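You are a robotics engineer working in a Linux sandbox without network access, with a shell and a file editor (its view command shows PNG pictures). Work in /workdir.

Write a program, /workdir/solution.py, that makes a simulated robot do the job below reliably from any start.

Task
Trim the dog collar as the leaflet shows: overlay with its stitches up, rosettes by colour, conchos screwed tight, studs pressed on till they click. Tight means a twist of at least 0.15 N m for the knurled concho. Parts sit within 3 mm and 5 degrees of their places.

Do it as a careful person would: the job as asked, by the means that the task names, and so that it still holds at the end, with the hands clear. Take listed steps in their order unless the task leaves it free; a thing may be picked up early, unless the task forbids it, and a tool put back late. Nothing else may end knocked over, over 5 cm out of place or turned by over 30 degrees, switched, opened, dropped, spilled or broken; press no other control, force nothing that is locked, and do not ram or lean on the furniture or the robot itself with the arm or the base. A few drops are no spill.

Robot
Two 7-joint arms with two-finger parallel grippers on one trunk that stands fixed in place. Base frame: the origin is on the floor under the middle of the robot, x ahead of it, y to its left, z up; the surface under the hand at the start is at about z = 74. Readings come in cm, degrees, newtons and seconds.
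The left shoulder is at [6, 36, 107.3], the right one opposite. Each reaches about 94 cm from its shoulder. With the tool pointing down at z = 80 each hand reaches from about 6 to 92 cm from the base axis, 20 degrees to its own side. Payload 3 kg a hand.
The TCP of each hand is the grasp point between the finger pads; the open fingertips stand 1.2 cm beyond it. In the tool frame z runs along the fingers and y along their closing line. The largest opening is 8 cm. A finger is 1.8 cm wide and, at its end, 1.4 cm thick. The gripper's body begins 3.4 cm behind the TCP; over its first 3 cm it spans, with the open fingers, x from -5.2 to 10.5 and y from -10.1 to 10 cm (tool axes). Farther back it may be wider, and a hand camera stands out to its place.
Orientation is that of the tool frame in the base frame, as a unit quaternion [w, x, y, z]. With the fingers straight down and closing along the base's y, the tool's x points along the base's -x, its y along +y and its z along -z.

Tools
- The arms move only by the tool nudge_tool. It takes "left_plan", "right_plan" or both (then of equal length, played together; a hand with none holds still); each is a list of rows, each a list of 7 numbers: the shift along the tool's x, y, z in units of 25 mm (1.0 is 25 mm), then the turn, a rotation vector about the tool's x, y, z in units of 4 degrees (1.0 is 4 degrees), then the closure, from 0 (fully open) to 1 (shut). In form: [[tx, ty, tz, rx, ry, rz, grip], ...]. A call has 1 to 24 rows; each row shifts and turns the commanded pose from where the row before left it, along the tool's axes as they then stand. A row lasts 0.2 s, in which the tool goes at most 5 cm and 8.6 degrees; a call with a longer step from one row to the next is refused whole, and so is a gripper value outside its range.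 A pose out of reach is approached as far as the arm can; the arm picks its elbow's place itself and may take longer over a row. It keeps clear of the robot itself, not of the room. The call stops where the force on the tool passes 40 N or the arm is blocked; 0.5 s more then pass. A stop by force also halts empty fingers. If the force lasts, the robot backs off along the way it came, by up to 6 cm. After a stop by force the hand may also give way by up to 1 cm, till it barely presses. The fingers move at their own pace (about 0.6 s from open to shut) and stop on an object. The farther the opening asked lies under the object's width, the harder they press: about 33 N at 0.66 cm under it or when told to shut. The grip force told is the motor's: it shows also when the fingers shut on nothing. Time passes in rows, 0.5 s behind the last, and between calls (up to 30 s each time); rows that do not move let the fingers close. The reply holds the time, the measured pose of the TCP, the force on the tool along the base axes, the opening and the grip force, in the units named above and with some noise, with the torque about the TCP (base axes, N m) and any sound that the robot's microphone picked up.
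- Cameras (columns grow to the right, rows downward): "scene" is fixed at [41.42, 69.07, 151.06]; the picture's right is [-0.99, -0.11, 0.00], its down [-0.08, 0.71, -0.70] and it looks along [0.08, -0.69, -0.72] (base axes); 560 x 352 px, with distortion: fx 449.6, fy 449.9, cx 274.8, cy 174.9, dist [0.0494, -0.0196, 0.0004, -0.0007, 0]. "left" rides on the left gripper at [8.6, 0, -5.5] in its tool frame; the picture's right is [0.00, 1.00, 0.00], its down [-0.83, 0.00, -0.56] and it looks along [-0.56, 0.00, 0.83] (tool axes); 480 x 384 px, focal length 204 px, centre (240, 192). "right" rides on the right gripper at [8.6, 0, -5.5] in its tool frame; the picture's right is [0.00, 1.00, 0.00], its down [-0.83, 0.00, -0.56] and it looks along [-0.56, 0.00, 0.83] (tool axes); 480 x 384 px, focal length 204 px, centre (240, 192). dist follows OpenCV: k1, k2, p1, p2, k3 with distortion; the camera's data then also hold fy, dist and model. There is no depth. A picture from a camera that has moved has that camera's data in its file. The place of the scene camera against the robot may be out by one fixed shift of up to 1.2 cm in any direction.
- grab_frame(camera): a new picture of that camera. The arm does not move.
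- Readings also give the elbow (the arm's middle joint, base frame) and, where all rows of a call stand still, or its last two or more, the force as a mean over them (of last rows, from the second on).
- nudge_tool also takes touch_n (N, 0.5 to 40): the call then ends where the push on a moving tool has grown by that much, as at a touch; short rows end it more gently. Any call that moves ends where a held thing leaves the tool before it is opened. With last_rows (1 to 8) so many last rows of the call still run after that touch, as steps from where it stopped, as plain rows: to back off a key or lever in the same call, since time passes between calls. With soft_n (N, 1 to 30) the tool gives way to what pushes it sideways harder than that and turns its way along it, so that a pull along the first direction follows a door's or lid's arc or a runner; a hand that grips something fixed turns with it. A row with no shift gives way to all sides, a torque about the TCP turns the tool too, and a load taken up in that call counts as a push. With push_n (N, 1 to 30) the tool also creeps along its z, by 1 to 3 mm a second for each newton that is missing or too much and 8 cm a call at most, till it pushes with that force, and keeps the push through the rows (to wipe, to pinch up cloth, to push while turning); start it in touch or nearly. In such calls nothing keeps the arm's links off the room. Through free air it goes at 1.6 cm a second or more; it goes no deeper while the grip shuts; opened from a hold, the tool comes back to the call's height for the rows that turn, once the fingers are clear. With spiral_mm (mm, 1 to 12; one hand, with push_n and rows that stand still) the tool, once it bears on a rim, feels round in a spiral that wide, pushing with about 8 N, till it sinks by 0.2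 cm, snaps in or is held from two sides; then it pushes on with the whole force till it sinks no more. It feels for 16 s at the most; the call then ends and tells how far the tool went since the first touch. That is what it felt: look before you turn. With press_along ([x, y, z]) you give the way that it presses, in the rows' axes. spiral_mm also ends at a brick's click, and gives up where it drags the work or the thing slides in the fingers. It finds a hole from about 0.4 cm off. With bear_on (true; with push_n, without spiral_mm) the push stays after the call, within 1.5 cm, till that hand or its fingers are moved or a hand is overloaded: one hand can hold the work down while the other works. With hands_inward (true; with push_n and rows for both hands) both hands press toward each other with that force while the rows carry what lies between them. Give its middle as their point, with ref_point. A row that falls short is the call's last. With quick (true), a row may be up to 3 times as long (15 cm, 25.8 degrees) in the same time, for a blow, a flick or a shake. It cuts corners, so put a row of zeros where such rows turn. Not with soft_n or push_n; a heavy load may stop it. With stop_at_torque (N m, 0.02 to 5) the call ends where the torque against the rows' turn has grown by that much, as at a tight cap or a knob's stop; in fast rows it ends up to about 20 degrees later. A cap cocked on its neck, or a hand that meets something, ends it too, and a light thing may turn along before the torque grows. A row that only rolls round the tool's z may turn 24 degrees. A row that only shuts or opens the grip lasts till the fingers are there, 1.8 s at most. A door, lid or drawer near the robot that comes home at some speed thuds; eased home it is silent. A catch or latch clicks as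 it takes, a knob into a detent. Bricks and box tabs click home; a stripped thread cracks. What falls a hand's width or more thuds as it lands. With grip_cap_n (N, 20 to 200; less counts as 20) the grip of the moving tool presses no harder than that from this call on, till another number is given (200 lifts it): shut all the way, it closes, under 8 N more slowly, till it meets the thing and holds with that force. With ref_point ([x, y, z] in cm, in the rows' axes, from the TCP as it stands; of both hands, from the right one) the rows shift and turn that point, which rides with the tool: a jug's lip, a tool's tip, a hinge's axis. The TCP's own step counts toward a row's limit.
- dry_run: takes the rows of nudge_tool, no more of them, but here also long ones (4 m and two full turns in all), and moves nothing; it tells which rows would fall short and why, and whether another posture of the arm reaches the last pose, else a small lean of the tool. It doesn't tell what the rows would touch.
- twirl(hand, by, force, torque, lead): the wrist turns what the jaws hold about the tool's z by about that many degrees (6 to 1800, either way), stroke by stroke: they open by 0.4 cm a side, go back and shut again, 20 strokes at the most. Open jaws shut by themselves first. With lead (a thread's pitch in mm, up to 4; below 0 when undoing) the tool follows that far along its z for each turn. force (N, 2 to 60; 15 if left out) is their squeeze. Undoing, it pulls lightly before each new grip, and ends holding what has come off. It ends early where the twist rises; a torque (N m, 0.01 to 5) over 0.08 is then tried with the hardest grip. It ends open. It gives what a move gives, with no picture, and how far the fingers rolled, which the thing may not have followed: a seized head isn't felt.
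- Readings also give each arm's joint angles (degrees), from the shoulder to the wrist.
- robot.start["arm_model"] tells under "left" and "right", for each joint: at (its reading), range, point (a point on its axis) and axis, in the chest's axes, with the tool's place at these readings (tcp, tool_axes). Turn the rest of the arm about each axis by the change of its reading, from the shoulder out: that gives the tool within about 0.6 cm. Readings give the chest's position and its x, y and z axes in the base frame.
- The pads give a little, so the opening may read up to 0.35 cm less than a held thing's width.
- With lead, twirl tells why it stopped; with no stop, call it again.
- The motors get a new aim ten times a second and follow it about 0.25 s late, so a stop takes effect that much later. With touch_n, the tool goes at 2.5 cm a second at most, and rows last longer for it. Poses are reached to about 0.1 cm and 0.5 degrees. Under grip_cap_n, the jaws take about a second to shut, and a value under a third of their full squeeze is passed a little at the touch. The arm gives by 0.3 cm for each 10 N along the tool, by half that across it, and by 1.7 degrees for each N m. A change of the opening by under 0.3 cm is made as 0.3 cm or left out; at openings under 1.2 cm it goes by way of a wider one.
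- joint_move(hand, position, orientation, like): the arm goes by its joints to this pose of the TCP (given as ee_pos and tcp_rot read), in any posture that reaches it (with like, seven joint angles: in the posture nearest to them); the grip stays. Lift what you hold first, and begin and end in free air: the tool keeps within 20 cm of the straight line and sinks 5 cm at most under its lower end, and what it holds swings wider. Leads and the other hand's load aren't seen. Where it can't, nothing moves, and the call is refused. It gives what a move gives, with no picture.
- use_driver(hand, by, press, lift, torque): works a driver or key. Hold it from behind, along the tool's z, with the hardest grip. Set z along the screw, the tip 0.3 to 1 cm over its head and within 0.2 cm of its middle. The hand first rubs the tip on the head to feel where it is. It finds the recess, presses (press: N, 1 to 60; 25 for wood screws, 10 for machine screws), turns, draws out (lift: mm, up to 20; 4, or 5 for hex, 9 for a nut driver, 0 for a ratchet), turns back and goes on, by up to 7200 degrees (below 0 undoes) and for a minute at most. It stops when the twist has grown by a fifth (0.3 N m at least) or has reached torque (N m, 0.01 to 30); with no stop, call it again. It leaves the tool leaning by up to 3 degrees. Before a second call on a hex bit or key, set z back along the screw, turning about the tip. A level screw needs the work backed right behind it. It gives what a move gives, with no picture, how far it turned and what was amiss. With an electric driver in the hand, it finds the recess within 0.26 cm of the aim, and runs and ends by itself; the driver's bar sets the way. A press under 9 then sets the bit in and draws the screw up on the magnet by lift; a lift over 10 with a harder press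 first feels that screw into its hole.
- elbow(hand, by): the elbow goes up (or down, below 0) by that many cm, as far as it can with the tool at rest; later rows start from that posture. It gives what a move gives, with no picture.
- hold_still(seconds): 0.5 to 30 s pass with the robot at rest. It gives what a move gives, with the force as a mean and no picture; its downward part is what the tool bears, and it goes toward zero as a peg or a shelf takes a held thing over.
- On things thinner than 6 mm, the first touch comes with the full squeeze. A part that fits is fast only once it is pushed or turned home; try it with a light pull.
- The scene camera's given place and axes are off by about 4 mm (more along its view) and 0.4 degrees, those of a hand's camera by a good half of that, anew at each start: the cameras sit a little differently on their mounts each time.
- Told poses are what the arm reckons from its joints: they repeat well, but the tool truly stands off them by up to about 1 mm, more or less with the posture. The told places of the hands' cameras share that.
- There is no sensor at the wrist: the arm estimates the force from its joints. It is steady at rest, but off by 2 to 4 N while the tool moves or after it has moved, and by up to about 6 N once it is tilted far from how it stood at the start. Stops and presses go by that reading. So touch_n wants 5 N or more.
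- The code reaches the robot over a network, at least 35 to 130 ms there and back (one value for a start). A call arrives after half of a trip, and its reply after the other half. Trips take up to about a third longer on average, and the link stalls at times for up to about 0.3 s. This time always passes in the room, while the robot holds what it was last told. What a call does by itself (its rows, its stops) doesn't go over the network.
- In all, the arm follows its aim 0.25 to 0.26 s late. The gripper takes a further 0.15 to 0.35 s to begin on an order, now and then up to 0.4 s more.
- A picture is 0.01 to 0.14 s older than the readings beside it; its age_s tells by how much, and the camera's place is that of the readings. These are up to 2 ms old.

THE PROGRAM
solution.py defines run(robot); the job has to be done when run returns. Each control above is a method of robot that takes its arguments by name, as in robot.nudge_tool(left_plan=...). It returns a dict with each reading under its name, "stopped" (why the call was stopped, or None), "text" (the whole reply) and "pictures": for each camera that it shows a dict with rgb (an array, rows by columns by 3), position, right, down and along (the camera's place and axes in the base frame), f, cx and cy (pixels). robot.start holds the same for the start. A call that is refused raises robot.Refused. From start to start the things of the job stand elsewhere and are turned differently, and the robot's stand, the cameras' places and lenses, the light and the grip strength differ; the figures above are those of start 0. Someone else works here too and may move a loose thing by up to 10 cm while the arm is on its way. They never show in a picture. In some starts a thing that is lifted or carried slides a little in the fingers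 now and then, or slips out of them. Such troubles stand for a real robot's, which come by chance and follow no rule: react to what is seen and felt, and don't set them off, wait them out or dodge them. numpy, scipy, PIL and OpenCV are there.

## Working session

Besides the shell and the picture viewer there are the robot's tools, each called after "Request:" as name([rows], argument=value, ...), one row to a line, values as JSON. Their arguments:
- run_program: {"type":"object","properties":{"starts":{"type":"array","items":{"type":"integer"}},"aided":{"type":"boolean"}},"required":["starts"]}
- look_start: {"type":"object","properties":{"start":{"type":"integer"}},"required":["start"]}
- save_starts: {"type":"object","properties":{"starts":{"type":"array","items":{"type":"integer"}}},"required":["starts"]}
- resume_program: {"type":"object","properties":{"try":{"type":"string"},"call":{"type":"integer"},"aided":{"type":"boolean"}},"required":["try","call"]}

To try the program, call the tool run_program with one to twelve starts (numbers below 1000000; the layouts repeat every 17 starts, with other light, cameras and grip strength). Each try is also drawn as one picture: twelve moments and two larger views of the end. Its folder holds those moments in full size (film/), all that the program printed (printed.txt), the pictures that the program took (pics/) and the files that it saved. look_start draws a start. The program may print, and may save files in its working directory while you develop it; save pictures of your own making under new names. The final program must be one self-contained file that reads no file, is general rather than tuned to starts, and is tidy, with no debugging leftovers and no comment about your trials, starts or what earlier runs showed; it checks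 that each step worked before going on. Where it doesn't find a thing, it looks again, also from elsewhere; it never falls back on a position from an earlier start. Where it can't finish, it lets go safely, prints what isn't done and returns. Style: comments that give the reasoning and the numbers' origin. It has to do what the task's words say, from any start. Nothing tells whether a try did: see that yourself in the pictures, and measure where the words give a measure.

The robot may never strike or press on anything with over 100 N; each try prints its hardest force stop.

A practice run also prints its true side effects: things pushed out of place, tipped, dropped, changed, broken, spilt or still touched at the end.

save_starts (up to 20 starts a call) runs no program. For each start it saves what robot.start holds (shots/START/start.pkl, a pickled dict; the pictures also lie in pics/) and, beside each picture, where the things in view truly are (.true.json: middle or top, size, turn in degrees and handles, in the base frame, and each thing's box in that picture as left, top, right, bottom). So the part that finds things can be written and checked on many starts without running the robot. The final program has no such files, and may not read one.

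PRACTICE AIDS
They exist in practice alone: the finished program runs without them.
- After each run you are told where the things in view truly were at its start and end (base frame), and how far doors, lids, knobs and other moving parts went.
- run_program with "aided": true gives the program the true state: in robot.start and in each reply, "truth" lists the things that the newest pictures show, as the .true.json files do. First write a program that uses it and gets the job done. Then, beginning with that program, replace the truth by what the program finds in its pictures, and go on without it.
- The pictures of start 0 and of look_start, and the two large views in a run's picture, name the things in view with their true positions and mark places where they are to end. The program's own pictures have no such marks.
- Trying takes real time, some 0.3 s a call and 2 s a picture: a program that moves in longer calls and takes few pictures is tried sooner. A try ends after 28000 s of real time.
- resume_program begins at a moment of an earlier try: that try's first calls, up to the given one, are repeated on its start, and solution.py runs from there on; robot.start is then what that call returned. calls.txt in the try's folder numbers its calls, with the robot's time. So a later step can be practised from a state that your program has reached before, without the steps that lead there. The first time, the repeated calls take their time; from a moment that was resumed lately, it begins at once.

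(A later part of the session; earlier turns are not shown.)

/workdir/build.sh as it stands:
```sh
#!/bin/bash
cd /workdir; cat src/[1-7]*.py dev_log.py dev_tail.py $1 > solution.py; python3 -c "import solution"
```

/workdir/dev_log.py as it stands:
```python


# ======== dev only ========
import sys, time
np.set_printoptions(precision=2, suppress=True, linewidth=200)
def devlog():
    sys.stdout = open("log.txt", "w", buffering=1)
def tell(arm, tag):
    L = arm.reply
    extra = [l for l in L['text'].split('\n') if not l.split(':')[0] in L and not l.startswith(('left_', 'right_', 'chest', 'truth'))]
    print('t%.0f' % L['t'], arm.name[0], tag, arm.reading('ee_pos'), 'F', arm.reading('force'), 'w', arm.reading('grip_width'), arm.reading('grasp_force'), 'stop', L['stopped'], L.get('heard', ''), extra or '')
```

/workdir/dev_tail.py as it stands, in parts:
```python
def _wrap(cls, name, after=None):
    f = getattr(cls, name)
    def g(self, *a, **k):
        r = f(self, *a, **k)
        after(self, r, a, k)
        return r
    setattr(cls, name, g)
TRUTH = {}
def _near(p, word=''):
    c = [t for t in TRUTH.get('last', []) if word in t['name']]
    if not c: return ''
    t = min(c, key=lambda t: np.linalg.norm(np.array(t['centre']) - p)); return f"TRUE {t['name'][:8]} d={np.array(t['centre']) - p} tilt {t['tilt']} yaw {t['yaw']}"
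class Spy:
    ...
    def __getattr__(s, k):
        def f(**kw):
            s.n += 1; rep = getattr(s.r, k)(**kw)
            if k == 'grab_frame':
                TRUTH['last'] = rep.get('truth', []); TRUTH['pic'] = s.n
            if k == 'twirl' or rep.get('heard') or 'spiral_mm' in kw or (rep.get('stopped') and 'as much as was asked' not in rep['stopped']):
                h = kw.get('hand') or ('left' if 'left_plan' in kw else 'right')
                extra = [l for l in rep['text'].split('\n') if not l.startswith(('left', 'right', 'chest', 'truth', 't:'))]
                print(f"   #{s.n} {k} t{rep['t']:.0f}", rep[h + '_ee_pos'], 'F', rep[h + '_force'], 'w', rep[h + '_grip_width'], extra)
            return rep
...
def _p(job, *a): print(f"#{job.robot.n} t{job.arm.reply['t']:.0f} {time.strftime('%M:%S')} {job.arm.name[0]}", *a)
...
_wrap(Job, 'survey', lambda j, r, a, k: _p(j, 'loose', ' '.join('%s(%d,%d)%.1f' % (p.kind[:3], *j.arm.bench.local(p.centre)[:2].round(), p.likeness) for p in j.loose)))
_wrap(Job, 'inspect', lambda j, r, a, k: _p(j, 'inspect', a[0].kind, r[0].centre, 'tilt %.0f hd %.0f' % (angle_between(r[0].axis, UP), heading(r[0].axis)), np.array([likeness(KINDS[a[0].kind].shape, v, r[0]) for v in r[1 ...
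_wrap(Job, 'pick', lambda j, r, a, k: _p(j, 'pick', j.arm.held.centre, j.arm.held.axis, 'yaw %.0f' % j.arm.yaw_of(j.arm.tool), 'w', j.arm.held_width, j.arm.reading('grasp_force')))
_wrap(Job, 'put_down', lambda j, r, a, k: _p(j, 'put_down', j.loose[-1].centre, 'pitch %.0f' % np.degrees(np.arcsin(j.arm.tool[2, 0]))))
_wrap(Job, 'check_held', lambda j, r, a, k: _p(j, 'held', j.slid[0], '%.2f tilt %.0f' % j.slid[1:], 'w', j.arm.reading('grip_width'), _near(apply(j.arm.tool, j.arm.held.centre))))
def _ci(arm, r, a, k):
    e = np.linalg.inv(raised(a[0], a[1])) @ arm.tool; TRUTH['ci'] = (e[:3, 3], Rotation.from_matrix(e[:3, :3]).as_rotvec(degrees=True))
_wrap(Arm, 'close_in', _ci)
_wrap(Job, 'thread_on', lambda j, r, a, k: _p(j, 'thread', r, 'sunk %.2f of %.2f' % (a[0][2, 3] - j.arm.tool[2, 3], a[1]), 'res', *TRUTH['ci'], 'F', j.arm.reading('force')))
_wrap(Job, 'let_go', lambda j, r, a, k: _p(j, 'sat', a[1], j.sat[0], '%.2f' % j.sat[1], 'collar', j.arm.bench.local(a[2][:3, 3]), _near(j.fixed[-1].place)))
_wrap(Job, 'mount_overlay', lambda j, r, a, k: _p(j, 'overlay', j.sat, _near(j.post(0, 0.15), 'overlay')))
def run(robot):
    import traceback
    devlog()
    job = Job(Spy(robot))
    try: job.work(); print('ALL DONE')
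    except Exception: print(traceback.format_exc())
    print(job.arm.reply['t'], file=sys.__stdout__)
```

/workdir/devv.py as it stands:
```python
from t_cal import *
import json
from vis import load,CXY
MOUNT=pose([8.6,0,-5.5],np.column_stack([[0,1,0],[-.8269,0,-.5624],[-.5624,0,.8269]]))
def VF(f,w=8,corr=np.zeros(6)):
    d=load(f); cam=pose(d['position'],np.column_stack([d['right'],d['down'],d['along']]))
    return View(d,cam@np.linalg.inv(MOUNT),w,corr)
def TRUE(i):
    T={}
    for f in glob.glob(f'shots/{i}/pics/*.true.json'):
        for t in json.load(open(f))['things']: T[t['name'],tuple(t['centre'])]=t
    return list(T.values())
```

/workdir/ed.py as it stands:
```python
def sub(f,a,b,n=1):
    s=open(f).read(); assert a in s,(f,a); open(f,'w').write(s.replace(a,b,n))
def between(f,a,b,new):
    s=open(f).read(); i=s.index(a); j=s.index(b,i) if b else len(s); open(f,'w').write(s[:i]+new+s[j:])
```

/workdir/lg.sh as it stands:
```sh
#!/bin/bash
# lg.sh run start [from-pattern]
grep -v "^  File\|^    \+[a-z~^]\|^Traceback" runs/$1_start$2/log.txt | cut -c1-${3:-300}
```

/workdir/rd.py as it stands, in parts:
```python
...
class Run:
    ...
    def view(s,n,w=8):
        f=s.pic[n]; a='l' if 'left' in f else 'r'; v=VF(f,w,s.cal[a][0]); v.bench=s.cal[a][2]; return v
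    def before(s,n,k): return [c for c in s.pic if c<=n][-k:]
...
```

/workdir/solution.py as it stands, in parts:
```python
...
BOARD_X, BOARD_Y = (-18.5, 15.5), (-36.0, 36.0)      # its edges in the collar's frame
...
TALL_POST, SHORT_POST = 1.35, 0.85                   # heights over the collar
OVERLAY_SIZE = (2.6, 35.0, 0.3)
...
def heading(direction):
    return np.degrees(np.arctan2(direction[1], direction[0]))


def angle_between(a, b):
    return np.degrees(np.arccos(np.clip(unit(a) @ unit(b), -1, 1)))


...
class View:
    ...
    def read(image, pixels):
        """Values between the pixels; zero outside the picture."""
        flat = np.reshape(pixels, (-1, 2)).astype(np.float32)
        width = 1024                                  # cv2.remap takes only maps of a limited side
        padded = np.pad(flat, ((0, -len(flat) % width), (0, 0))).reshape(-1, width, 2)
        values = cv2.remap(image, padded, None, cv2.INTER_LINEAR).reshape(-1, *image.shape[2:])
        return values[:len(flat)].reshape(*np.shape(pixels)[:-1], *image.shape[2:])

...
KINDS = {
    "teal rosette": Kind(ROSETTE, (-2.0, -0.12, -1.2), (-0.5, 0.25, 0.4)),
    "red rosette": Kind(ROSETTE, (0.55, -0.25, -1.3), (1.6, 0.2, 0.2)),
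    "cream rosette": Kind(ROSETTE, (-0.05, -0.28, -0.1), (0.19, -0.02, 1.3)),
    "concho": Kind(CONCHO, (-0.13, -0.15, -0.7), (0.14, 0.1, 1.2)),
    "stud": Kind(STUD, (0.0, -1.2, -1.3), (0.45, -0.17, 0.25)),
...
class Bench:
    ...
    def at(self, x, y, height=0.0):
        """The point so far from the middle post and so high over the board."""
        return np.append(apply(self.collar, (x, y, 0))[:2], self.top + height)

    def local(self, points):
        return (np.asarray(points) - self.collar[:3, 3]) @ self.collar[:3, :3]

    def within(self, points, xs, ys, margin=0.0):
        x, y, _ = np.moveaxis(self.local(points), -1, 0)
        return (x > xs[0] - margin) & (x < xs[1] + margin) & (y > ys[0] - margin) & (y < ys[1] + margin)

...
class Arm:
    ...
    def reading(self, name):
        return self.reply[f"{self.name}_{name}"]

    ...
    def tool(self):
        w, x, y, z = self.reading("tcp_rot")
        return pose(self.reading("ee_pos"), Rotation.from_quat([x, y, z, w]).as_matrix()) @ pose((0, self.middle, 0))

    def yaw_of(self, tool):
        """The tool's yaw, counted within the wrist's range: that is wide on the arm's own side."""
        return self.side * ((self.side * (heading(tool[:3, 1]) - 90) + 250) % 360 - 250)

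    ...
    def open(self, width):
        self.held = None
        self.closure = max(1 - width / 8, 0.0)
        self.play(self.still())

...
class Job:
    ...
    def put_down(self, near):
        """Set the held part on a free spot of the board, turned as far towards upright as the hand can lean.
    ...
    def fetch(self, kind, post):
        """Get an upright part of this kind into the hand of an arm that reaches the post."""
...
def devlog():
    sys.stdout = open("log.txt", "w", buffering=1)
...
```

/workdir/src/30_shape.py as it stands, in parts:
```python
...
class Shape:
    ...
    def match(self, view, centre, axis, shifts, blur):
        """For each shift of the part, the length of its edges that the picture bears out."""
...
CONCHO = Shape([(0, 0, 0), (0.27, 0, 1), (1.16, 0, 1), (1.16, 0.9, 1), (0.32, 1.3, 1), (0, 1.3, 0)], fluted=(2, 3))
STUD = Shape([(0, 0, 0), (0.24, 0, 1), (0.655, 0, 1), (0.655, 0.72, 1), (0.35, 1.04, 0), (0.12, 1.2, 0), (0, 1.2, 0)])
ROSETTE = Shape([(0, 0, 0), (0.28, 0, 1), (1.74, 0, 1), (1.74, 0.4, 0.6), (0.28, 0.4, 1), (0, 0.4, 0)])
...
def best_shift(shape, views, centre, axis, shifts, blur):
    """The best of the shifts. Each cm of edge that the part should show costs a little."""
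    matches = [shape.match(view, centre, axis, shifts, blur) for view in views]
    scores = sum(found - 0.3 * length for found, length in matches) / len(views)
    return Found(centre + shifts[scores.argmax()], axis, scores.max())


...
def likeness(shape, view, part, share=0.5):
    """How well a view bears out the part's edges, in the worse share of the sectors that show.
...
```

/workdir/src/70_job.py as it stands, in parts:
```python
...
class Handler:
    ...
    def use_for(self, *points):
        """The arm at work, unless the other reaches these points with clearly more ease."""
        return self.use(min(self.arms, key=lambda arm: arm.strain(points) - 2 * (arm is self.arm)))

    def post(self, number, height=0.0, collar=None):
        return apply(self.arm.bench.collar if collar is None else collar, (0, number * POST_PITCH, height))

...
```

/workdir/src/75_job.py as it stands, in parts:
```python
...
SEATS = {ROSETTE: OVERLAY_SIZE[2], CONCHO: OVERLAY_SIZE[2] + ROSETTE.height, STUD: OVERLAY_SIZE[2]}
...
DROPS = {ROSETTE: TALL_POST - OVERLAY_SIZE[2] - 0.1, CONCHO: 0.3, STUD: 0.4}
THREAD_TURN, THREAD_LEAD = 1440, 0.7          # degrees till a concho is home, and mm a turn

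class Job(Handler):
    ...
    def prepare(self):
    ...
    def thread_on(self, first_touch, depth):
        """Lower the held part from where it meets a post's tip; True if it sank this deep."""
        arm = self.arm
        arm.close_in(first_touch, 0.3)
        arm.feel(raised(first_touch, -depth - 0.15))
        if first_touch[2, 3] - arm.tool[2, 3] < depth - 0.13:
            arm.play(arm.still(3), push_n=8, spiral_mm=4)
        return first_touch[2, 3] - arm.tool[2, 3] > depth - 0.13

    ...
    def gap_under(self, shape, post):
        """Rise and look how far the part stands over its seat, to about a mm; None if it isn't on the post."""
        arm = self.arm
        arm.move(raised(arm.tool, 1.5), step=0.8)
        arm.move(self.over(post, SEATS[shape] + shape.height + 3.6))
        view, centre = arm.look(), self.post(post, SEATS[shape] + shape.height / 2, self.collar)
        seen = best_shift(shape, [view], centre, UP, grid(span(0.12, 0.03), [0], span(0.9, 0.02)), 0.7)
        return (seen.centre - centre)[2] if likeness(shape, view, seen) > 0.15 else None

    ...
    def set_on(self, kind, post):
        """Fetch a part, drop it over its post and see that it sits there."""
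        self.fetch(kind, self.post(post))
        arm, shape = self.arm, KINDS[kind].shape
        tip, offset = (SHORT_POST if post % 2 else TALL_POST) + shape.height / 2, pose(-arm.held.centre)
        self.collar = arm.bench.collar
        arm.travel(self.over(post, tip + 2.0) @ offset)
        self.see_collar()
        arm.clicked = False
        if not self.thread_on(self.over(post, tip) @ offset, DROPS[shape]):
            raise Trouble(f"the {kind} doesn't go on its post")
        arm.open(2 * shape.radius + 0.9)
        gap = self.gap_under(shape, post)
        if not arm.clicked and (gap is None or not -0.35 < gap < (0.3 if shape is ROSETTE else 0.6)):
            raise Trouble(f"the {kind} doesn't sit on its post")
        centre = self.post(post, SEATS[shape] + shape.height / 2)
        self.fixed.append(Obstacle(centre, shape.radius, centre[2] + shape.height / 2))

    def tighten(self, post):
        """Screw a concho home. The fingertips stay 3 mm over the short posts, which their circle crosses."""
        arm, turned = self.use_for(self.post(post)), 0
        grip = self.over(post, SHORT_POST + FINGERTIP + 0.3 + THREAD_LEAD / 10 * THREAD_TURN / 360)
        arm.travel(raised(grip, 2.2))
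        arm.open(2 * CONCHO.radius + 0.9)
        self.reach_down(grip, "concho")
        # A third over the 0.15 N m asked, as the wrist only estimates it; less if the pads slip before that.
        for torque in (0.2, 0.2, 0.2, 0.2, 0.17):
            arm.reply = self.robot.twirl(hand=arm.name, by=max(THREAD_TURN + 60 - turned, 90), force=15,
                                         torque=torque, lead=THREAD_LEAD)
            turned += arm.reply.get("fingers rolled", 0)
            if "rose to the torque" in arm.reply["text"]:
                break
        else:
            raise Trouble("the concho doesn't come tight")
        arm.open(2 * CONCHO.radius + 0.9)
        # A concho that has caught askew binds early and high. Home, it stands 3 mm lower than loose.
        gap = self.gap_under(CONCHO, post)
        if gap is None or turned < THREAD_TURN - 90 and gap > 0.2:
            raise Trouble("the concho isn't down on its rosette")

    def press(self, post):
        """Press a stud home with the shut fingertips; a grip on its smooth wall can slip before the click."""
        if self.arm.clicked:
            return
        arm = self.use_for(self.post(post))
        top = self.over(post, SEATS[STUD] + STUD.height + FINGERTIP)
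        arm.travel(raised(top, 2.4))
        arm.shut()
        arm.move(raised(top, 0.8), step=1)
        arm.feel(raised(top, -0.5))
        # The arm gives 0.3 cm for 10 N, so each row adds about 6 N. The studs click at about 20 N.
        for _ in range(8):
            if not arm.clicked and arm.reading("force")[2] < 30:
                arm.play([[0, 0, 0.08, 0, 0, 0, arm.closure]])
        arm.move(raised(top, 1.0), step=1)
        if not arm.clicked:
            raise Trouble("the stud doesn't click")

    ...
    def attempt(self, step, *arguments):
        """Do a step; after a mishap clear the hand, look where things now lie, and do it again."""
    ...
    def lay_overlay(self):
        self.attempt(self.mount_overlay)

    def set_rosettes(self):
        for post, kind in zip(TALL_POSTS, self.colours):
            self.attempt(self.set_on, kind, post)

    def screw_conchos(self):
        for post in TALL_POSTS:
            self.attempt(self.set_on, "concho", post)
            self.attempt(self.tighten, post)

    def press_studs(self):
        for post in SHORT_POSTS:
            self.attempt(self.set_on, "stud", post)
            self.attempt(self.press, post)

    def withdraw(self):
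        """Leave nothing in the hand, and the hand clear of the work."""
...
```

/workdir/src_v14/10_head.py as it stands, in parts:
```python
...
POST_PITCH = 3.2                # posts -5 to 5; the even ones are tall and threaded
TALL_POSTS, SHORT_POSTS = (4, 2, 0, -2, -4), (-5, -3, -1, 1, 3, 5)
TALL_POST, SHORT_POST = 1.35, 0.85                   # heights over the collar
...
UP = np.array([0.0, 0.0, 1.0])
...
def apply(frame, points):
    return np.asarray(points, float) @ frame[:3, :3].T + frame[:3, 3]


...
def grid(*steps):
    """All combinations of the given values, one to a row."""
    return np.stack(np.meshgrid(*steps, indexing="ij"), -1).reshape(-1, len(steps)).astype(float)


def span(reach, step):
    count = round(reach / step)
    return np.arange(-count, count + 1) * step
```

```bash
cd /workdir && python3 - <<'E'
from ed import *
f='src/75_job.py'
sub(f,'arm, turned = self.use_for(self.post(post)), 0','arm, turned = self.arm, 0')
sub(f,'''        if self.arm.clicked:
            return
        arm = self.use_for(self.post(post))
''','''        arm = self.arm
        if arm.clicked:
            return
''')
sub(f,'for post, kind in zip(TALL_POSTS, self.colours):','for post, kind in zip(TALL_POSTS[::-1], self.colours):')
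sub('src/10_head.py','(4, 2, 0, -2, -4), (-5, -3, -1, 1, 3, 5)','(-4, -2, 0, 2, 4), (5, 3, 1, -1, -3, -5)')
E
python3 - <<'E'
from rd import *
def g(shape,view,post):
    c=apply(view.bench.collar,(0,post*3.2,SEATS[shape]+shape.height/2))
    s=best_shift(shape,[view],c,UP,grid(span(0.12,0.03),[0],span(0.9,0.02)),0.7)
    return '%.2f/%.2f/%+.1f'%(likeness(shape,view,s),likeness(shape,view,s,1),(s.centre-c)[2])
for r in ['014_start5','014_start102','014_start104','014_start114']:
    R=Run(r); S=[(int(m[1]),int(m[2])) for m in (re.match(r'#(\d+) .* sat (-?\d)',l) for l in R.log) if m]
    print(r)
    vs=[(R.view(R.before(n,1)[0],4.3),p) for n,p in S]
    print(' ros present',*[g(ROSETTE,v,p) for v,p in vs[:5]]); print(' ros absent ',*[g(ROSETTE,v,p-2) for v,p in vs[:4]])
    print(' con present',*[g(CONCHO,v,p) for v,p in vs[5:10]]); print(' con absent ',*[g(CONCHO,v,p) for v,p in vs[:5]])
    print(' stu present',*[g(STUD,v,p) for v,p in vs[10:]]); print(' stu absent ',*[g(STUD,v,p-2) for v,p in vs[10:]])
E
```

```text
014_start5
 ros present 0.56/0.79/-0.0 0.39/0.70/+0.0 0.75/0.91/-0.0 0.46/0.72/-0.2 0.54/0.76/-0.0
 ros absent  0.01/0.49/+0.6 -0.11/0.13/+0.6 0.15/0.47/-0.1 0.13/0.49/-0.7
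 con present 0.68/0.76/+0.0 0.57/0.72/+0.3 0.40/0.56/+0.3 0.69/0.79/+0.4 0.64/0.82/+0.4
 con absent  -0.03/0.14/-0.3 0.04/0.17/-0.3 0.00/0.16/+0.1 0.01/0.14/-0.1 0.01/0.17/-0.3
 stu present 0.91/1.23/+0.1 0.87/1.21/+0.1 0.93/1.18/+0.1 0.95/1.26/+0.1
 stu absent  0.01/0.32/-0.9 0.04/0.34/-0.9 0.06/0.23/-0.9 -0.01/0.20/-0.9
014_start102
 ros present 0.64/0.82/-0.1 0.47/0.70/+0.0 0.58/0.83/+0.0 0.47/0.76/-0.2 0.57/0.79/-0.0
 ros absent  -0.12/0.10/+0.7 -0.16/0.11/+0.7 0.05/0.50/+0.6 0.04/0.40/+0.7
 con present 0.65/0.75/-0.0 0.56/0.74/+0.4 0.43/0.59/+0.3 0.72/0.80/+0.4
 con absent  0.03/0.20/-0.3 0.03/0.18/-0.3 -0.05/0.18/-0.3 -0.01/0.14/-0.2 0.06/0.20/-0.3
 stu present
 stu absent 
014_start104
 ros present 0.57/0.86/-0.2 0.41/0.69/-0.1 0.70/0.95/-0.1 0.50/0.73/+0.0 0.64/0.81/-0.1
 ros absent  0.00/0.45/+0.5 -0.09/0.13/+0.7 -0.02/0.45/+0.5 0.18/0.46/-0.1
 con present 0.65/0.78/+0.1 0.23/0.51/+0.3 0.28/0.55/+0.3 0.30/0.53/+0.3 0.28/0.56/+0.3
 con absent  -0.01/0.19/-0.6 0.03/0.16/+0.0 -0.03/0.17/-0.4 -0.02/0.14/-0.8 0.07/0.19/-0.4
 stu present 0.64/0.99/+0.0 0.90/1.10/+0.0 0.75/1.03/+0.1 0.95/1.15/+0.1 0.89/1.10/+0.1
 stu absent  -0.05/0.16/+0.9 0.10/0.23/+0.9 0.06/0.23/+0.9 0.03/0.22/+0.6 0.09/0.16/+0.5
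014_start114
 ros present 0.47/0.75/-0.1 0.38/0.68/+0.0 0.74/1.02/-0.0 0.48/0.81/-0.2 0.60/0.83/-0.1
 ros absent  -0.06/0.13/+0.3 -0.14/0.09/+0.6 0.11/0.49/-0.0 0.00/0.48/-0.5
 con present 0.40/0.50/+0.2 0.26/0.40/-0.3 0.46/0.61/-0.9
 con absent  -0.02/0.16/-0.4 0.07/0.18/+0.1 -0.03/0.16/-0.3 -0.01/0.12/-0.9 0.01/0.19/-0.3
 stu present
 stu absent 
```

```bash
cd /workdir && python3 - <<'E'
from ed import *
f='src/75_job.py'
between(f,'SEATS = ','THREAD_TURN,','''# For each part: its seat's height over the collar; how far it drops over its post's tip (a rosette right
# down, the others till thread or catch begins); the most it may then stand over its seat; and the likeness
# halfway between what pictures give with the part on the post and without it.
Mount = namedtuple("Mount", "seat drop gap likeness")
MOUNTS = {ROSETTE: Mount(OVERLAY_SIZE[2], TALL_POST - OVERLAY_SIZE[2] - 0.1, 0.3, 0.27),
          CONCHO: Mount(OVERLAY_SIZE[2] + ROSETTE.height, 0.3, 0.6, 0.14),
          STUD: Mount(OVERLAY_SIZE[2], 0.4, 0.5, 0.3)}
''')
s=open(f).read().replace('SEATS[shape]','MOUNTS[shape].seat').replace('SEATS[STUD]','MOUNTS[STUD].seat').replace('DROPS[shape]','MOUNTS[shape].drop')
s=s.replace('seen) > 0.15 else None','seen) > MOUNTS[shape].likeness else None').replace('-0.35 < gap < (0.3 if shape is ROSETTE else 0.6)','-0.45 < gap < MOUNTS[shape].gap')
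open(f,'w').write(s)
f='dev_tail.py'
between(f,"_wrap(Job, 'inspect'",None,'''_wrap(Job, 'inspect', lambda j, r, a, k: _p(j, 'inspect', a[0].kind, r[0].centre, 'tilt %.0f hd %.0f' % (angle_between(r[0].axis, UP), heading(r[0].axis)), np.array([likeness(KINDS[a[0].kind].shape, v, r[0]) for v in r[1]]), _near(r[0].centre)))
def _gr(arm, r, a, k):
    _p(JOB[0], 'pick', arm.held.centre, arm.held.axis, 'yaw %.0f pitch %.0f' % (arm.yaw_of(arm.tool), np.degrees(np.arcsin(arm.tool[2, 0]))), 'w', arm.held_width, arm.reading('grasp_force'), 'j56', arm.reading('joint angles')[4:6])
JOB = []
_wrap(Arm, 'grasp', _gr)
_wrap(Job, 'put_down', lambda j, r, a, k: _p(j, 'put_down', j.loose[-1].centre, 'pitch %.0f' % np.degrees(np.arcsin(j.arm.tool[2, 0])), 'j56', j.arm.reading('joint angles')[4:6]))
_wrap(Job, 'see_collar', lambda j, r, a, k: j.arm.held and TRUTH.update(held=(j.arm.bench.local(j.collar[:3, 3]), _near(apply(j.arm.tool, j.arm.held.centre)))))
_wrap(Job, 'thread_on', lambda j, r, a, k: _p(j, 'thread', r, 'sunk %.2f of %.2f' % (a[0][2, 3] - j.arm.tool[2, 3], a[1]), 'col', *TRUTH.get('held', [])))
_wrap(Job, 'gap_under', lambda j, r, a, k: _p(j, 'sat', a[1], r and '%.2f' % r, _near(j.post(a[1], MOUNTS[a[0]].seat + a[0].height / 2))))
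_wrap(Job, 'mount_overlay', lambda j, r, a, k: _p(j, 'overlay', _near(j.post(0, 0.15), 'overlay')))
def work(job):
    job.prepare(); job.lay_overlay(); job.set_rosettes(); job.screw_conchos(); job.press_studs()
def run(robot):
    import traceback
    devlog()
    job = Job(Spy(robot)); JOB.append(job)
    try: work(job); print('ALL DONE')
    except Exception: print(traceback.format_exc())
    job.withdraw()
    print(job.arm.reply['t'], file=sys.__stdout__)
''')
sub(f,'''if k == 'twirl' or rep''','''if k in ('twirl', 'joint_move') or rep''')
sub(f,'''or (rep.get('stopped') and''','''or (k != 'dry_run' and rep.get('stopped') and''')
E
cat > xa.py <<'E'
def work(job):
    job.prepare(); job.lay_overlay()
    b = job.arm.bench
    easy = [p for p in job.loose if p.kind == 'concho' and p.likeness > 0.3 and b.within(p.centre, BOARD_X, BOARD_Y, -0.5)]
    for p in easy: job.tried += [p.centre] * 8
    def one():
        job.fetch('concho', job.post(0)); job.put_down(b.at(-10, 20)); job.tried += [job.loose[-1].centre] * 8
    for _ in range(5 - len(easy)): job.attempt(one)
    job.press_studs()
E
./build.sh xa.py && python3 -m pyflakes solution.py 2>/dev/null | head
```

```text
(no output)
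```

Request:
run_program(starts=[102,5,12,104], aided=true)

```text
start 102: the program ran to its end; ended at 1209 s after 984 calls; force stops 0; side effects: none; picture: runs/016_start102/film.png
truly, at the start (base frame, cm): overlay strap middle [69.7, 1.5, 76.3], turned -90.0 degrees; teal leather rosette middle [64.0, 23.5, 76.4], turned -90.0 degrees; red leather rosette middle [64.0, -12.5, 76.4], turned -90.0 degrees; cream leather rosette middle [64.0, -20.5, 76.4], turned -90.0 degrees; red leather rosette middle [64.0, 15.5, 76.4], turned -90.0 degrees; teal leather rosette middle [64.0, 7.5, 76.4], turned -90.0 degrees; knurled concho middle [46.6, 29.5, 76.1], turned 14.0 degrees; knurled concho middle [48.8, 21.5, 76.1], turned -82.0 degrees; knurled concho middle [47.8, 12.7, 76.1], turned 148.0 degrees; knurled concho middle [36.1, 18.4, 74.7], turned 6.0 degrees; knurled concho middle [37.4, 7.2, 75.2], turned -47.0 degrees; brass stud middle [46.7, -3.8, 76.0], turned -57.0 degrees; brass stud middle [50.0, -11.5, 76.0], turned 90.0 degrees; brass stud middle [50.0, -16.5, 76.0], turned 90.0 degrees; brass stud middle [39.3, -5.4, 76.0], turned 14.0 degrees; brass stud middle [43.9, -13.1, 76.0], turned 75.0 degrees
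truly, at the end (base frame, cm): overlay strap middle [57.0, 1.5, 76.0], turned -90.0 degrees; red leather rosette middle [64.0, -12.5, 76.4], turned -90.0 degrees; cream leather rosette middle [64.0, -20.5, 76.4], turned -90.0 degrees; brass stud middle [57.0, -8.1, 76.9], turned 173.0 degrees; brass stud middle [57.0, -1.7, 76.8], turned 71.0 degrees; brass stud middle [49.5, -7.6, 76.0], turned 80.0 degrees
1209.4

start 5: the program ran to its end; ended at 529 s after 494 calls; force stops 0; side effects: none; picture: runs/016_start5/film.png
truly, at the start (base frame, cm): overlay strap middle [64.7, 1.5, 76.3], turned -90.0 degrees; teal leather rosette middle [59.0, 23.5, 76.4], turned -90.0 degrees; red leather rosette middle [59.0, -12.5, 76.4], turned -90.0 degrees; cream leather rosette middle [59.0, -20.5, 76.4], turned -90.0 degrees; red leather rosette middle [59.0, 15.5, 76.4], turned -90.0 degrees; teal leather rosette middle [59.0, 7.5, 76.4], turned -90.0 degrees; knurled concho middle [45.7, 31.0, 76.1], turned -113.0 degrees; knurled concho middle [41.5, 16.6, 76.1], turned 86.0 degrees; knurled concho middle [46.3, 11.5, 76.1], turned 54.0 degrees; knurled concho middle [32.5, 17.9, 75.2], turned 81.0 degrees; knurled concho middle [34.9, 12.1, 76.1], turned 78.0 degrees; brass stud middle [45.0, -6.5, 76.0], turned 90.0 degrees; brass stud middle [43.4, -11.3, 76.0], turned 9.0 degrees; brass stud middle [45.0, -16.5, 76.0], turned 90.0 degrees; dog collar middle [52.0, 0.9, 76.3], turned -90.0 degrees; collar board middle [50.5, 1.5, 75.3], turned -90.0 degrees
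truly, at the end (base frame, cm): overlay strap middle [52.0, 1.5, 76.0], turned -90.0 degrees; teal leather rosette middle [59.0, 23.5, 76.4], turned -90.0 degrees; red leather rosette middle [59.0, -12.5, 76.4], turned -90.0 degrees; cream leather rosette middle [59.0, -20.5, 76.4], turned -90.0 degrees; red leather rosette middle [59.0, 15.5, 76.4], turned -90.0 degrees; teal leather rosette middle [59.0, 7.5, 76.4], turned -90.0 degrees; knurled concho middle [45.7, 31.0, 76.1], turned -113.0 degrees; knurled concho middle [41.5, 16.6, 76.1], turned 86.0 degrees; knurled concho middle [46.3, 11.5, 76.1], turned 54.0 degrees; knurled concho middle [41.6, 24.2, 76.1], turned 68.0 degrees; knurled concho middle [34.9, 12.1, 76.1], turned 78.0 degrees; brass stud middle [52.0, -8.1, 76.8], turned 22.0 degrees; brass stud middle [52.0, -14.5, 76.8], turned 66.0 degrees; yellow duster middle [66.2, 55.9, 76.3], its own corners [[77.1, 58.5, 74.2], [67.7, 56.9, 74.0], [58.5, 46.8, 74.1], [68.2, 58.8, 80.2]], 20% lying open
528.8

start 12: the program ran to its end; ended at 1358 s after 1090 calls; force stops 0; side effects: none; picture: runs/016_start12/film.png
truly, at the start (base frame, cm): overlay strap middle [64.7, 6.5, 76.3], turned -90.0 degrees; teal leather rosette middle [59.0, 28.5, 76.4], turned -90.0 degrees; red leather rosette middle [59.0, -7.5, 76.4], turned -90.0 degrees; cream leather rosette middle [59.0, -15.5, 76.4], turned -90.0 degrees; red leather rosette middle [59.0, 20.5, 76.4], turned -90.0 degrees; teal leather rosette middle [59.0, 12.5, 76.4], turned -90.0 degrees; knurled concho middle [45.0, 28.5, 76.1], turned 90.0 degrees; knurled concho middle [46.0, 19.1, 76.1], turned -156.0 degrees; knurled concho middle [44.9, 13.8, 76.1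], turned 128.0 degrees; knurled concho middle [37.0, 21.0, 76.1], turned 18.0 degrees; brass stud middle [45.0, -1.5, 76.0], turned 90.0 degrees; brass stud middle [46.4, -8.1, 76.0], turned 62.0 degrees; brass stud middle [45.0, -11.5, 76.0], turned 90.0 degrees; brass stud middle [35.2, -4.8, 76.0], turned -62.0 degrees; brass stud middle [39.4, -10.0, 76.0], turned 1.0 degrees; brass stud middle [42.3, -12.5, 76.0], turned 74.0 degrees
truly, at the end (base frame, cm): overlay strap middle [52.0, 6.5, 76.0], turned -90.0 degrees; teal leather rosette middle [59.0, 28.5, 76.4], turned -90.0 degrees; red leather rosette middle [59.0, -7.5, 76.4], turned -90.0 degrees; cream leather rosette middle [59.0, -15.5, 76.4], turned -90.0 degrees; red leather rosette middle [59.0, 20.5, 76.4], turned -90.0 degrees; teal leather rosette middle [59.0, 12.5, 76.4], turned -90.0 degrees; knurled concho middle [45.0, 28.5, 76.1], turned 90.0 degrees; knurled concho middle [46.0, 19.1, 76.1], turned -156.0 degrees; knurled concho middle [44.9, 13.8, 76.1], turned 128.0 degrees; knurled concho middle [37.0, 21.0, 76.1], turned 18.0 degrees; knurled concho middle [40.0, 9.5, 76.1], turned -112.0 degrees; brass stud middle [52.0, 22.5, 76.8], turned 90.0 degrees; brass stud middle [52.0, 16.1, 76.8], turned 112.0 degrees; brass stud middle [52.0, 3.3, 76.9], turned -134.0 degrees; brass stud middle [52.0, 9.7, 76.8], turned -65.0 degrees; brass stud middle [51.6, 5.5, 76.8], turned 26.0 degrees
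1357.7

start 104: the program ran to its end; ended at 612 s after 550 calls; force stops 0; side effects: none; picture: runs/016_start104/film.png
truly, at the start (base frame, cm): overlay strap middle [74.7, -8.5, 76.3], turned -90.0 degrees; teal leather rosette middle [69.0, 13.5, 76.4], turned -90.0 degrees; red leather rosette middle [69.0, -22.5, 76.4], turned -90.0 degrees; cream leather rosette middle [69.0, -30.5, 76.4], turned -90.0 degrees; red leather rosette middle [69.0, 5.5, 76.4], turned -90.0 degrees; teal leather rosette middle [69.0, -2.5, 76.4], turned -90.0 degrees; knurled concho middle [53.9, 17.1, 76.1], turned -40.0 degrees; knurled concho middle [55.1, 11.0, 76.1], turned -128.0 degrees; knurled concho middle [55.1, -2.5, 76.1], turned -40.0 degrees; knurled concho middle [43.7, 10.9, 76.1], turned -104.0 degrees; knurled concho middle [48.8, -4.1, 76.1], turned 65.0 degrees; brass stud middle [57.4, -17.8, 76.0], turned 8.0 degrees; brass stud middle [51.6, -21.5, 76.0], turned 67.0 degrees; brass stud middle [56.7, -27.1, 76.0], turned -159.0 degrees; brass stud middle [44.2, -19.7, 76.0], turned 92.0 degrees; brass stud middle [40.7, -24.6, 74.6], turned -65.0 degrees
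truly, at the end (base frame, cm): overlay strap middle [62.0, -8.4, 76.0], turned -90.0 degrees; teal leather rosette middle [69.0, 13.5, 76.4], turned -90.0 degrees; red leather rosette middle [69.0, -22.5, 76.4], turned -90.0 degrees; cream leather rosette middle [69.0, -30.5, 76.4], turned -90.0 degrees; red leather rosette middle [69.0, 5.5, 76.4], turned -90.0 degrees; teal leather rosette middle [69.0, -2.5, 76.4], turned -90.0 degrees; knurled concho middle [53.9, 17.1, 76.1], turned -40.0 degrees; knurled concho middle [55.1, 11.0, 76.1], turned -128.0 degrees; knurled concho middle [55.1, -2.5, 76.1], turned -40.0 degrees; knurled concho middle [48.5, 12.6, 76.1], turned 68.0 degrees; knurled concho middle [48.8, -4.1, 76.1], turned 65.0 degrees; brass stud middle [62.0, 7.6, 76.8], turned 98.0 degrees; brass stud middle [62.0, 1.2, 76.8], turned 66.0 degrees; brass stud middle [62.0, -5.2, 76.8], turned -84.0 degrees; brass stud middle [62.0, -24.4, 76.8], turned 92.0 degrees; brass stud middle [62.0, -18.0, 76.8], turned 157.0 degrees
611.7
```

```bash
cd /workdir; for s in 5 104; do echo == $s; ./lg.sh 016 $s 230 | grep -v " loose \| cal \|colours"; done
```

```text
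== 5
#91 t107 47:37 r pick [ 0.01 -0.    0.75] [-0.  0. -1.] yaw 90 pitch 0 w 2.55 24.5 j56 [-15.9, 42.3]
#99 t117 47:59 r thread True sunk 1.17 of 1.10 col
#103 t120 48:06 r overlay TRUE overlay  d=[ 0.07 -0.08 -0.04] tilt 0 yaw -90.0
Once more: no concho lies where one was seen.
#146 t167 49:09 r inspect concho [32.48 18.02 75.22] tilt 54 hd -175 [0.64 0.33 0.56 0.91 0.7  0.49] TRUE knurled  d=[ 0.02 -0.12 -0.02] tilt 53 yaw 81.0
#157 t179 49:25 r pick [-0.25 -0.    0.23] [ 0.81 -0.   -0.59] yaw -2 pitch -0 w 2.17 23.9 j56 [5.3, 29.0]
#165 t191 49:56 r put_down [41.45 23.9  76.53] pitch 48 j56 [14.3, 96.6]
Once more: the right arm fell short.
#181 t208 50:19 r inspect concho [41.56 24.   76.09] tilt 0 hd 0 [0.98 0.44 0.62] TRUE knurled  d=[ 0.04 -0.1   0.01] tilt 0 yaw 69.0
#192 t219 50:34 r pick [ 0.01 -0.    0.73] [ 0.  0. -1.] yaw 90 pitch 0 w 2.17 23.6 j56 [-32.2, 46.8]
#200 t229 50:55 r put_down [41.66 24.21 76.1 ] pitch 0 j56 [-31.5, 47.3]
#210 t236 51:07 r inspect stud [45.   -6.45 76.04] tilt 0 hd 0 [1.92 1.06 0.9 ] TRUE brass st d=[ 0.   -0.05 -0.04] tilt 0 yaw 90.0
#221 t247 51:21 r pick [-0.02  0.    0.8 ] [-0. -0. -1.] yaw 90 pitch -0 w 1.19 24.1 j56 [-33.0, 21.9]
#230 t258 51:47 r thread True sunk 0.42 of 0.40 col [-0.03 -0.06 -0.01] TRUE brass st d=[ 0.01 -0.   -0.01] tilt 0 yaw 90.0
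#235 t261 51:55 r sat 5 0.26 TRUE brass st d=[0.01 0.02 0.1 ] tilt 0 yaw 89.0
   #243 nudge_tool t270 [52.1, 17.6, 78.6] F [-2.7, -2.3, 13.1] w 0.0 ['heard: snap']
Once more: no stud lies where one was seen.
#278 t306 53:09 r inspect stud [ 43.38 -11.25  76.04] tilt 0 hd 0 [1.53 1.09 1.05] TRUE brass st d=[ 0.02 -0.05 -0.04] tilt 0 yaw 9.0
#289 t316 53:21 r pick [0.07 0.   0.73] [-0. -0. -1.] yaw 90 pitch -0 w 1.19 23.6 j56 [-24.5, 15.6]
#298 t327 53:45 r thread True sunk 0.43 of 0.40 col [-0.01 -0.01  0.02] TRUE brass st d=[-0.03 -0.09 -0.  ] tilt 1 yaw 11.0
#303 t331 53:53 r sat 3 0.16 TRUE brass st d=[ 0.04 -0.08  0.1 ] tilt 0 yaw 11.0
   #311 nudge_tool t340 [52.12, 11.27, 78.6] F [-2.5, -2.9, 13.7] w 0.0 ['heard: snap']
#322 t348 54:27 r inspect stud [ 44.99 -16.43  76.04] tilt 0 hd 0 [1.35 1.03 1.01] TRUE brass st d=[ 0.01 -0.07 -0.04] tilt 0 yaw 90.0
#333 t359 54:41 r pick [-0.05  0.    0.73] [ 0. -0. -1.] yaw 90 pitch -0 w 1.22 24.4 j56 [-24.2, 14.2]
#342 t369 55:00 r thread True sunk 0.37 of 0.40 col [0.01 0.   0.01] TRUE brass st d=[-0.03 -0.09 -0.02] tilt 0 yaw 90.0
#347 t372 55:06 r sat 1 0.14 TRUE brass st d=[0.06 0.02 0.11] tilt 0 yaw 90.0
   #355 nudge_tool t381 [52.15, 4.82, 78.61] F [-1.7, -2.7, 14.7] w 0.0 ['heard: snap']
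#366 t389 55:37 r inspect stud [ 39.49 -16.43  76.04] tilt 0 hd 0 [1.55 1.04 0.99] TRUE brass st d=[-6.69  1.83 -1.44] tilt 0 yaw -30.0
#377 t399 55:49 r pick [-0.01 -0.    0.79] [-0. -0. -1.] yaw 90 pitch 0 w 1.19 24.3 j56 [-25.9, 10.0]
#386 t409 56:10 r thread True sunk 0.41 of 0.40 col [0.03 0.04 0.03] TRUE brass st d=[-0.03 -0.04 -0.03] tilt 0 yaw 132.0
#391 t413 56:17 r sat -1 0.06 TRUE brass st d=[ 0.08 -0.08  0.11] tilt 0 yaw 132.0
   #399 nudge_tool t422 [52.12, -1.51, 78.61] F [-2.9, -1.5, 14.9] w 0.0 ['heard: snap']
#410 t430 56:51 r inspect stud [32.79 -4.57 74.64] tilt 0 hd 0 [1.05 0.89 0.4 ] TRUE brass st d=[ 0.01 -0.03 -0.04] tilt 0 yaw -70.0
#421 t443 57:06 r pick [-0.43 -0.    0.67] [ 0.01 -0.   -1.  ] yaw -0 pitch 0 w 1.16 23.8 j56 [-11.8, 9.2]
   #431 nudge_tool t461 [51.91, -8.57, 77.47] F [2.0, 0.4, 0.7] w 1.16 ['the right tool went since the first touch: [-0.18, -0.08, -0.27]', 'stopped in row 3 (right hand): it sank and bears again, or is held from two sides; the co
#431 t461 58:09 r thread True sunk 0.54 of 0.40 col [0.08 0.08 0.01] TRUE brass st d=[-0.03  0.1   0.05] tilt 1 yaw 21.0
#436 t464 58:15 r sat -3 0.02 TRUE brass st d=[-0.1  -0.08  0.12] tilt 0 yaw 22.0
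   #444 nudge_tool t473 [52.18, -7.92, 78.62] F [-0.7, -1.1, 16.0] w 0.0 ['heard: snap']
#457 t487 58:52 l inspect stud [ 32.81 -14.59  74.63] tilt 0 hd 0 [0.75 0.86 0.49] TRUE brass st d=[-0.01 -0.01 -0.03] tilt 0 yaw -30.0
#468 t500 59:07 l pick [0.38 0.   0.62] [-0. -0. -1.] yaw -180 pitch -0 w 1.16 23.9 j56 [-46.6, 34.9]
#477 t510 59:32 l thread True sunk 0.40 of 0.40 col [-0.02  0.01  0.03] TRUE brass st d=[-0.01 -0.02 -0.04] tilt 0 yaw 65.0
#482 t514 59:40 l sat -5 0.20 TRUE brass st d=[-0.01  0.03  0.13] tilt 0 yaw 66.0
   #490 nudge_tool t522 [52.0, -14.6, 78.62] F [-1.9, 3.6, 14.2] w 0.0 ['heard: snap']
ALL DONE
== 104
#91 t108 47:45 r pick [-0.04 -0.    0.76] [ 0.01  0.   -1.  ] yaw 90 pitch 0 w 2.52 30.3 j56 [-12.9, 48.6]
#99 t118 48:08 r thread True sunk 1.16 of 1.10 col
#103 t122 48:18 r overlay TRUE overlay  d=[-0.04 -0.07 -0.06] tilt 0 yaw -90.0
#122 t145 48:48 r inspect concho [43.64 11.02 75.68] tilt 180 hd -180 [1.7  0.67 0.63 0.57 0.78 0.58] TRUE knurled  d=[ 0.06 -0.12  0.42] tilt 0 yaw -104.0
#134 t158 49:05 r pick [-0.17  0.    1.22] [0.47 0.   0.88] yaw 0 pitch -28 w 2.2 30.0 j56 [-34.5, 10.4]
#142 t171 49:31 r put_down [49.97  6.68 76.5 ] pitch 52 j56 [18.1, 98.4]
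#163 t195 50:05 r inspect concho [50.48  6.81 76.5 ] tilt 92 hd 0 [1.05 0.44 0.28 0.43 0.78 0.77] TRUE knurled  d=[ 0.12 -0.11  0.  ] tilt 90 yaw -90.0
#176 t214 50:29 r pick [ 0.18 -0.    0.55] [ 0.95  0.   -0.31] yaw 180 pitch -20 w 2.16 30.4 j56 [-20.6, 57.8]
#185 t230 51:11 r put_down [51.54  5.16 76.67] pitch 48 j56 [16.9, 94.1]
#196 t240 51:26 r inspect concho [51.78  5.2  76.11] tilt 0 hd 0 [1.15 0.56 0.41] TRUE knurled  d=[ 0.02 -0.1  -0.01] tilt 0 yaw 68.0
#207 t251 51:41 r pick [-0.04 -0.    0.73] [ 0.01  0.   -1.  ] yaw 90 pitch 0 w 2.16 30.1 j56 [-18.7, 33.4]
#215 t261 52:02 r put_down [48.42 12.72 76.09] pitch 0 j56 [-19.1, 37.7]
#225 t268 52:15 r inspect stud [ 57.34 -17.69  76.06] tilt 0 hd 0 [1.57 0.9  0.96] TRUE brass st d=[ 0.06 -0.11 -0.06] tilt 0 yaw 8.0
#236 t281 52:31 r pick [-0.    0.    0.72] [-0.  0. -1.] yaw 0 pitch -0 w 1.2 29.8 j56 [0.7, 23.7]
#245 t292 52:55 r thread True sunk 0.39 of 0.40 col [-0.06 -0.09  0.01] TRUE brass st d=[ 0.06 -0.01 -0.12] tilt 1 yaw 98.0
#250 t296 53:03 r sat 5 0.30 TRUE brass st d=[ 0.06 -0.07  0.08] tilt 0 yaw 98.0
   #259 nudge_tool t306 [62.02, 7.65, 78.6] F [-7.1, -4.6, 18.4] w 0.0 ['heard: snap']
#270 t317 53:47 r inspect stud [ 51.55 -21.39  76.06] tilt 0 hd 0 [1.52 0.96 0.94] TRUE brass st d=[ 0.05 -0.11 -0.06] tilt 0 yaw 67.0
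#281 t327 54:00 r pick [-0.04 -0.    0.82] [-0. -0. -1.] yaw 90 pitch -0 w 1.12 30.1 j56 [-19.4, 18.3]
#290 t338 54:24 r thread True sunk 0.40 of 0.40 col [ 0.01 -0.01  0.01] TRUE brass st d=[ 0.02 -0.11 -0.01] tilt 0 yaw 67.0
#295 t342 54:31 r sat 3 0.18 TRUE brass st d=[ 0.06 -0.07  0.08] tilt 0 yaw 66.0
   #303 nudge_tool t351 [62.14, 1.27, 78.65] F [-3.3, -0.8, 14.8] w 0.0 ['heard: snap']
#314 t361 55:03 r inspect stud [ 56.65 -26.95  76.06] tilt 0 hd 0 [1.47 0.92 0.95] TRUE brass st d=[ 0.05 -0.15 -0.06] tilt 0 yaw -160.0
#325 t373 55:19 r pick [ 0.01 -0.    0.72] [-0. -0. -1.] yaw 15 pitch -0 w 1.2 29.8 j56 [-3.5, 20.5]
#334 t384 55:41 r thread True sunk 0.36 of 0.40 col [0.02 0.02 0.  ] TRUE brass st d=[ 0.01 -0.06 -0.08] tilt 3 yaw -84.0
#339 t388 55:51 r sat 1 0.14 TRUE brass st d=[ 0.06 -0.07  0.09] tilt 0 yaw -84.0
   #348 nudge_tool t397 [62.06, -5.06, 78.62] F [-7.9, -3.2, 19.8] w 0.0 ['heard: snap']
#359 t405 56:28 r inspect stud [ 46.16 -26.56  76.06] tilt 0 hd 0 [ 1.39  0.85 -0.18] TRUE brass st d=[-5.46  1.96 -1.46] tilt 90 yaw -65.0
Once more: the stud is gone from its place.
#379 t424 56:51 r inspect stud [ 50.79 -29.39  76.06] tilt 0 hd 0 [1.44 0.99 0.92] TRUE brass st d=[ 0.01 -0.11 -0.06] tilt 0 yaw -75.0
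#390 t435 57:05 r pick [-0.05 -0.    0.73] [-0.  0. -1.] yaw 90 pitch -0 w 1.12 29.6 j56 [-25.3, 16.8]
#399 t445 57:29 r thread True sunk 0.39 of 0.40 col [0.06 0.06 0.04] TRUE brass st d=[ 0.09 -0.11 -0.06] tilt 0 yaw -72.0
#404 t449 57:36 r sat -1 0.10 TRUE brass st d=[ 0.15 -0.07  0.09] tilt 0 yaw -71.0
   #412 nudge_tool t458 [62.05, -11.42, 78.63] F [-3.8, 0.3, 16.3] w 0.0 ['heard: snap']
#433 t480 58:27 r inspect stud [ 40.62 -24.5   74.64] tilt 92 hd 23 [1.16 0.59 0.44 0.56 0.63 0.36] TRUE brass st d=[ 0.08 -0.1  -0.04] tilt 90 yaw -65.0
#446 t498 58:46 r pick [ 0.23 -0.    1.  ] [ 0.94 -0.   -0.34] yaw 189 pitch -20 w 1.12 30.3 j56 [-2.6, 33.8]
#455 t514 59:13 r put_down [ 48.46 -24.78  76.77] pitch 52 j56 [10.6, 86.3]
#466 t523 59:25 r inspect stud [ 49.04 -24.73  76.06] tilt 0 hd 0 [1.57 1.01 0.86] TRUE brass st d=[ 0.06 -0.17 -0.06] tilt 0 yaw 155.0
#477 t534 59:38 r pick [0.08 0.   0.74] [ 0. -0. -1.] yaw 90 pitch 0 w 1.12 30.3 j56 [-9.8, 14.0]
#486 t544 00:00 r thread True sunk 0.39 of 0.40 col [0.04 0.06 0.02] TRUE brass st d=[ 0.02 -0.09 -0.1 ] tilt 0 yaw 156.0
#491 t549 00:08 r sat -3 0.12 TRUE brass st d=[ 0.05 -0.07  0.1 ] tilt 0 yaw 156.0
   #499 nudge_tool t558 [62.08, -17.88, 78.62] F [-3.9, -1.4, 16.7] w 0.0 ['heard: snap']
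#513 t572 00:47 r inspect stud [ 44.13 -19.59  76.06] tilt 0 hd 0 [1.53 0.89 0.75] TRUE brass st d=[ 0.07 -0.11 -0.06] tilt 0 yaw 92.0
#524 t583 00:57 r pick [ 0.03 -0.    0.76] [ 0. -0. -1.] yaw 90 pitch 0 w 1.2 30.4 j56 [-7.2, 11.1]
#533 t593 01:15 r thread True sunk 0.42 of 0.40 col [0.03 0.11 0.01] TRUE brass st d=[ 0.02 -0.06 -0.01] tilt 0 yaw 92.0
#538 t597 01:21 r sat -5 0.10 TRUE brass st d=[ 0.05 -0.07  0.1 ] tilt 0 yaw 92.0
   #546 nudge_tool t606 [62.1, -24.19, 78.63] F [-5.8, -0.5, 16.1] w 0.0 ['heard: snap']
ALL DONE
```

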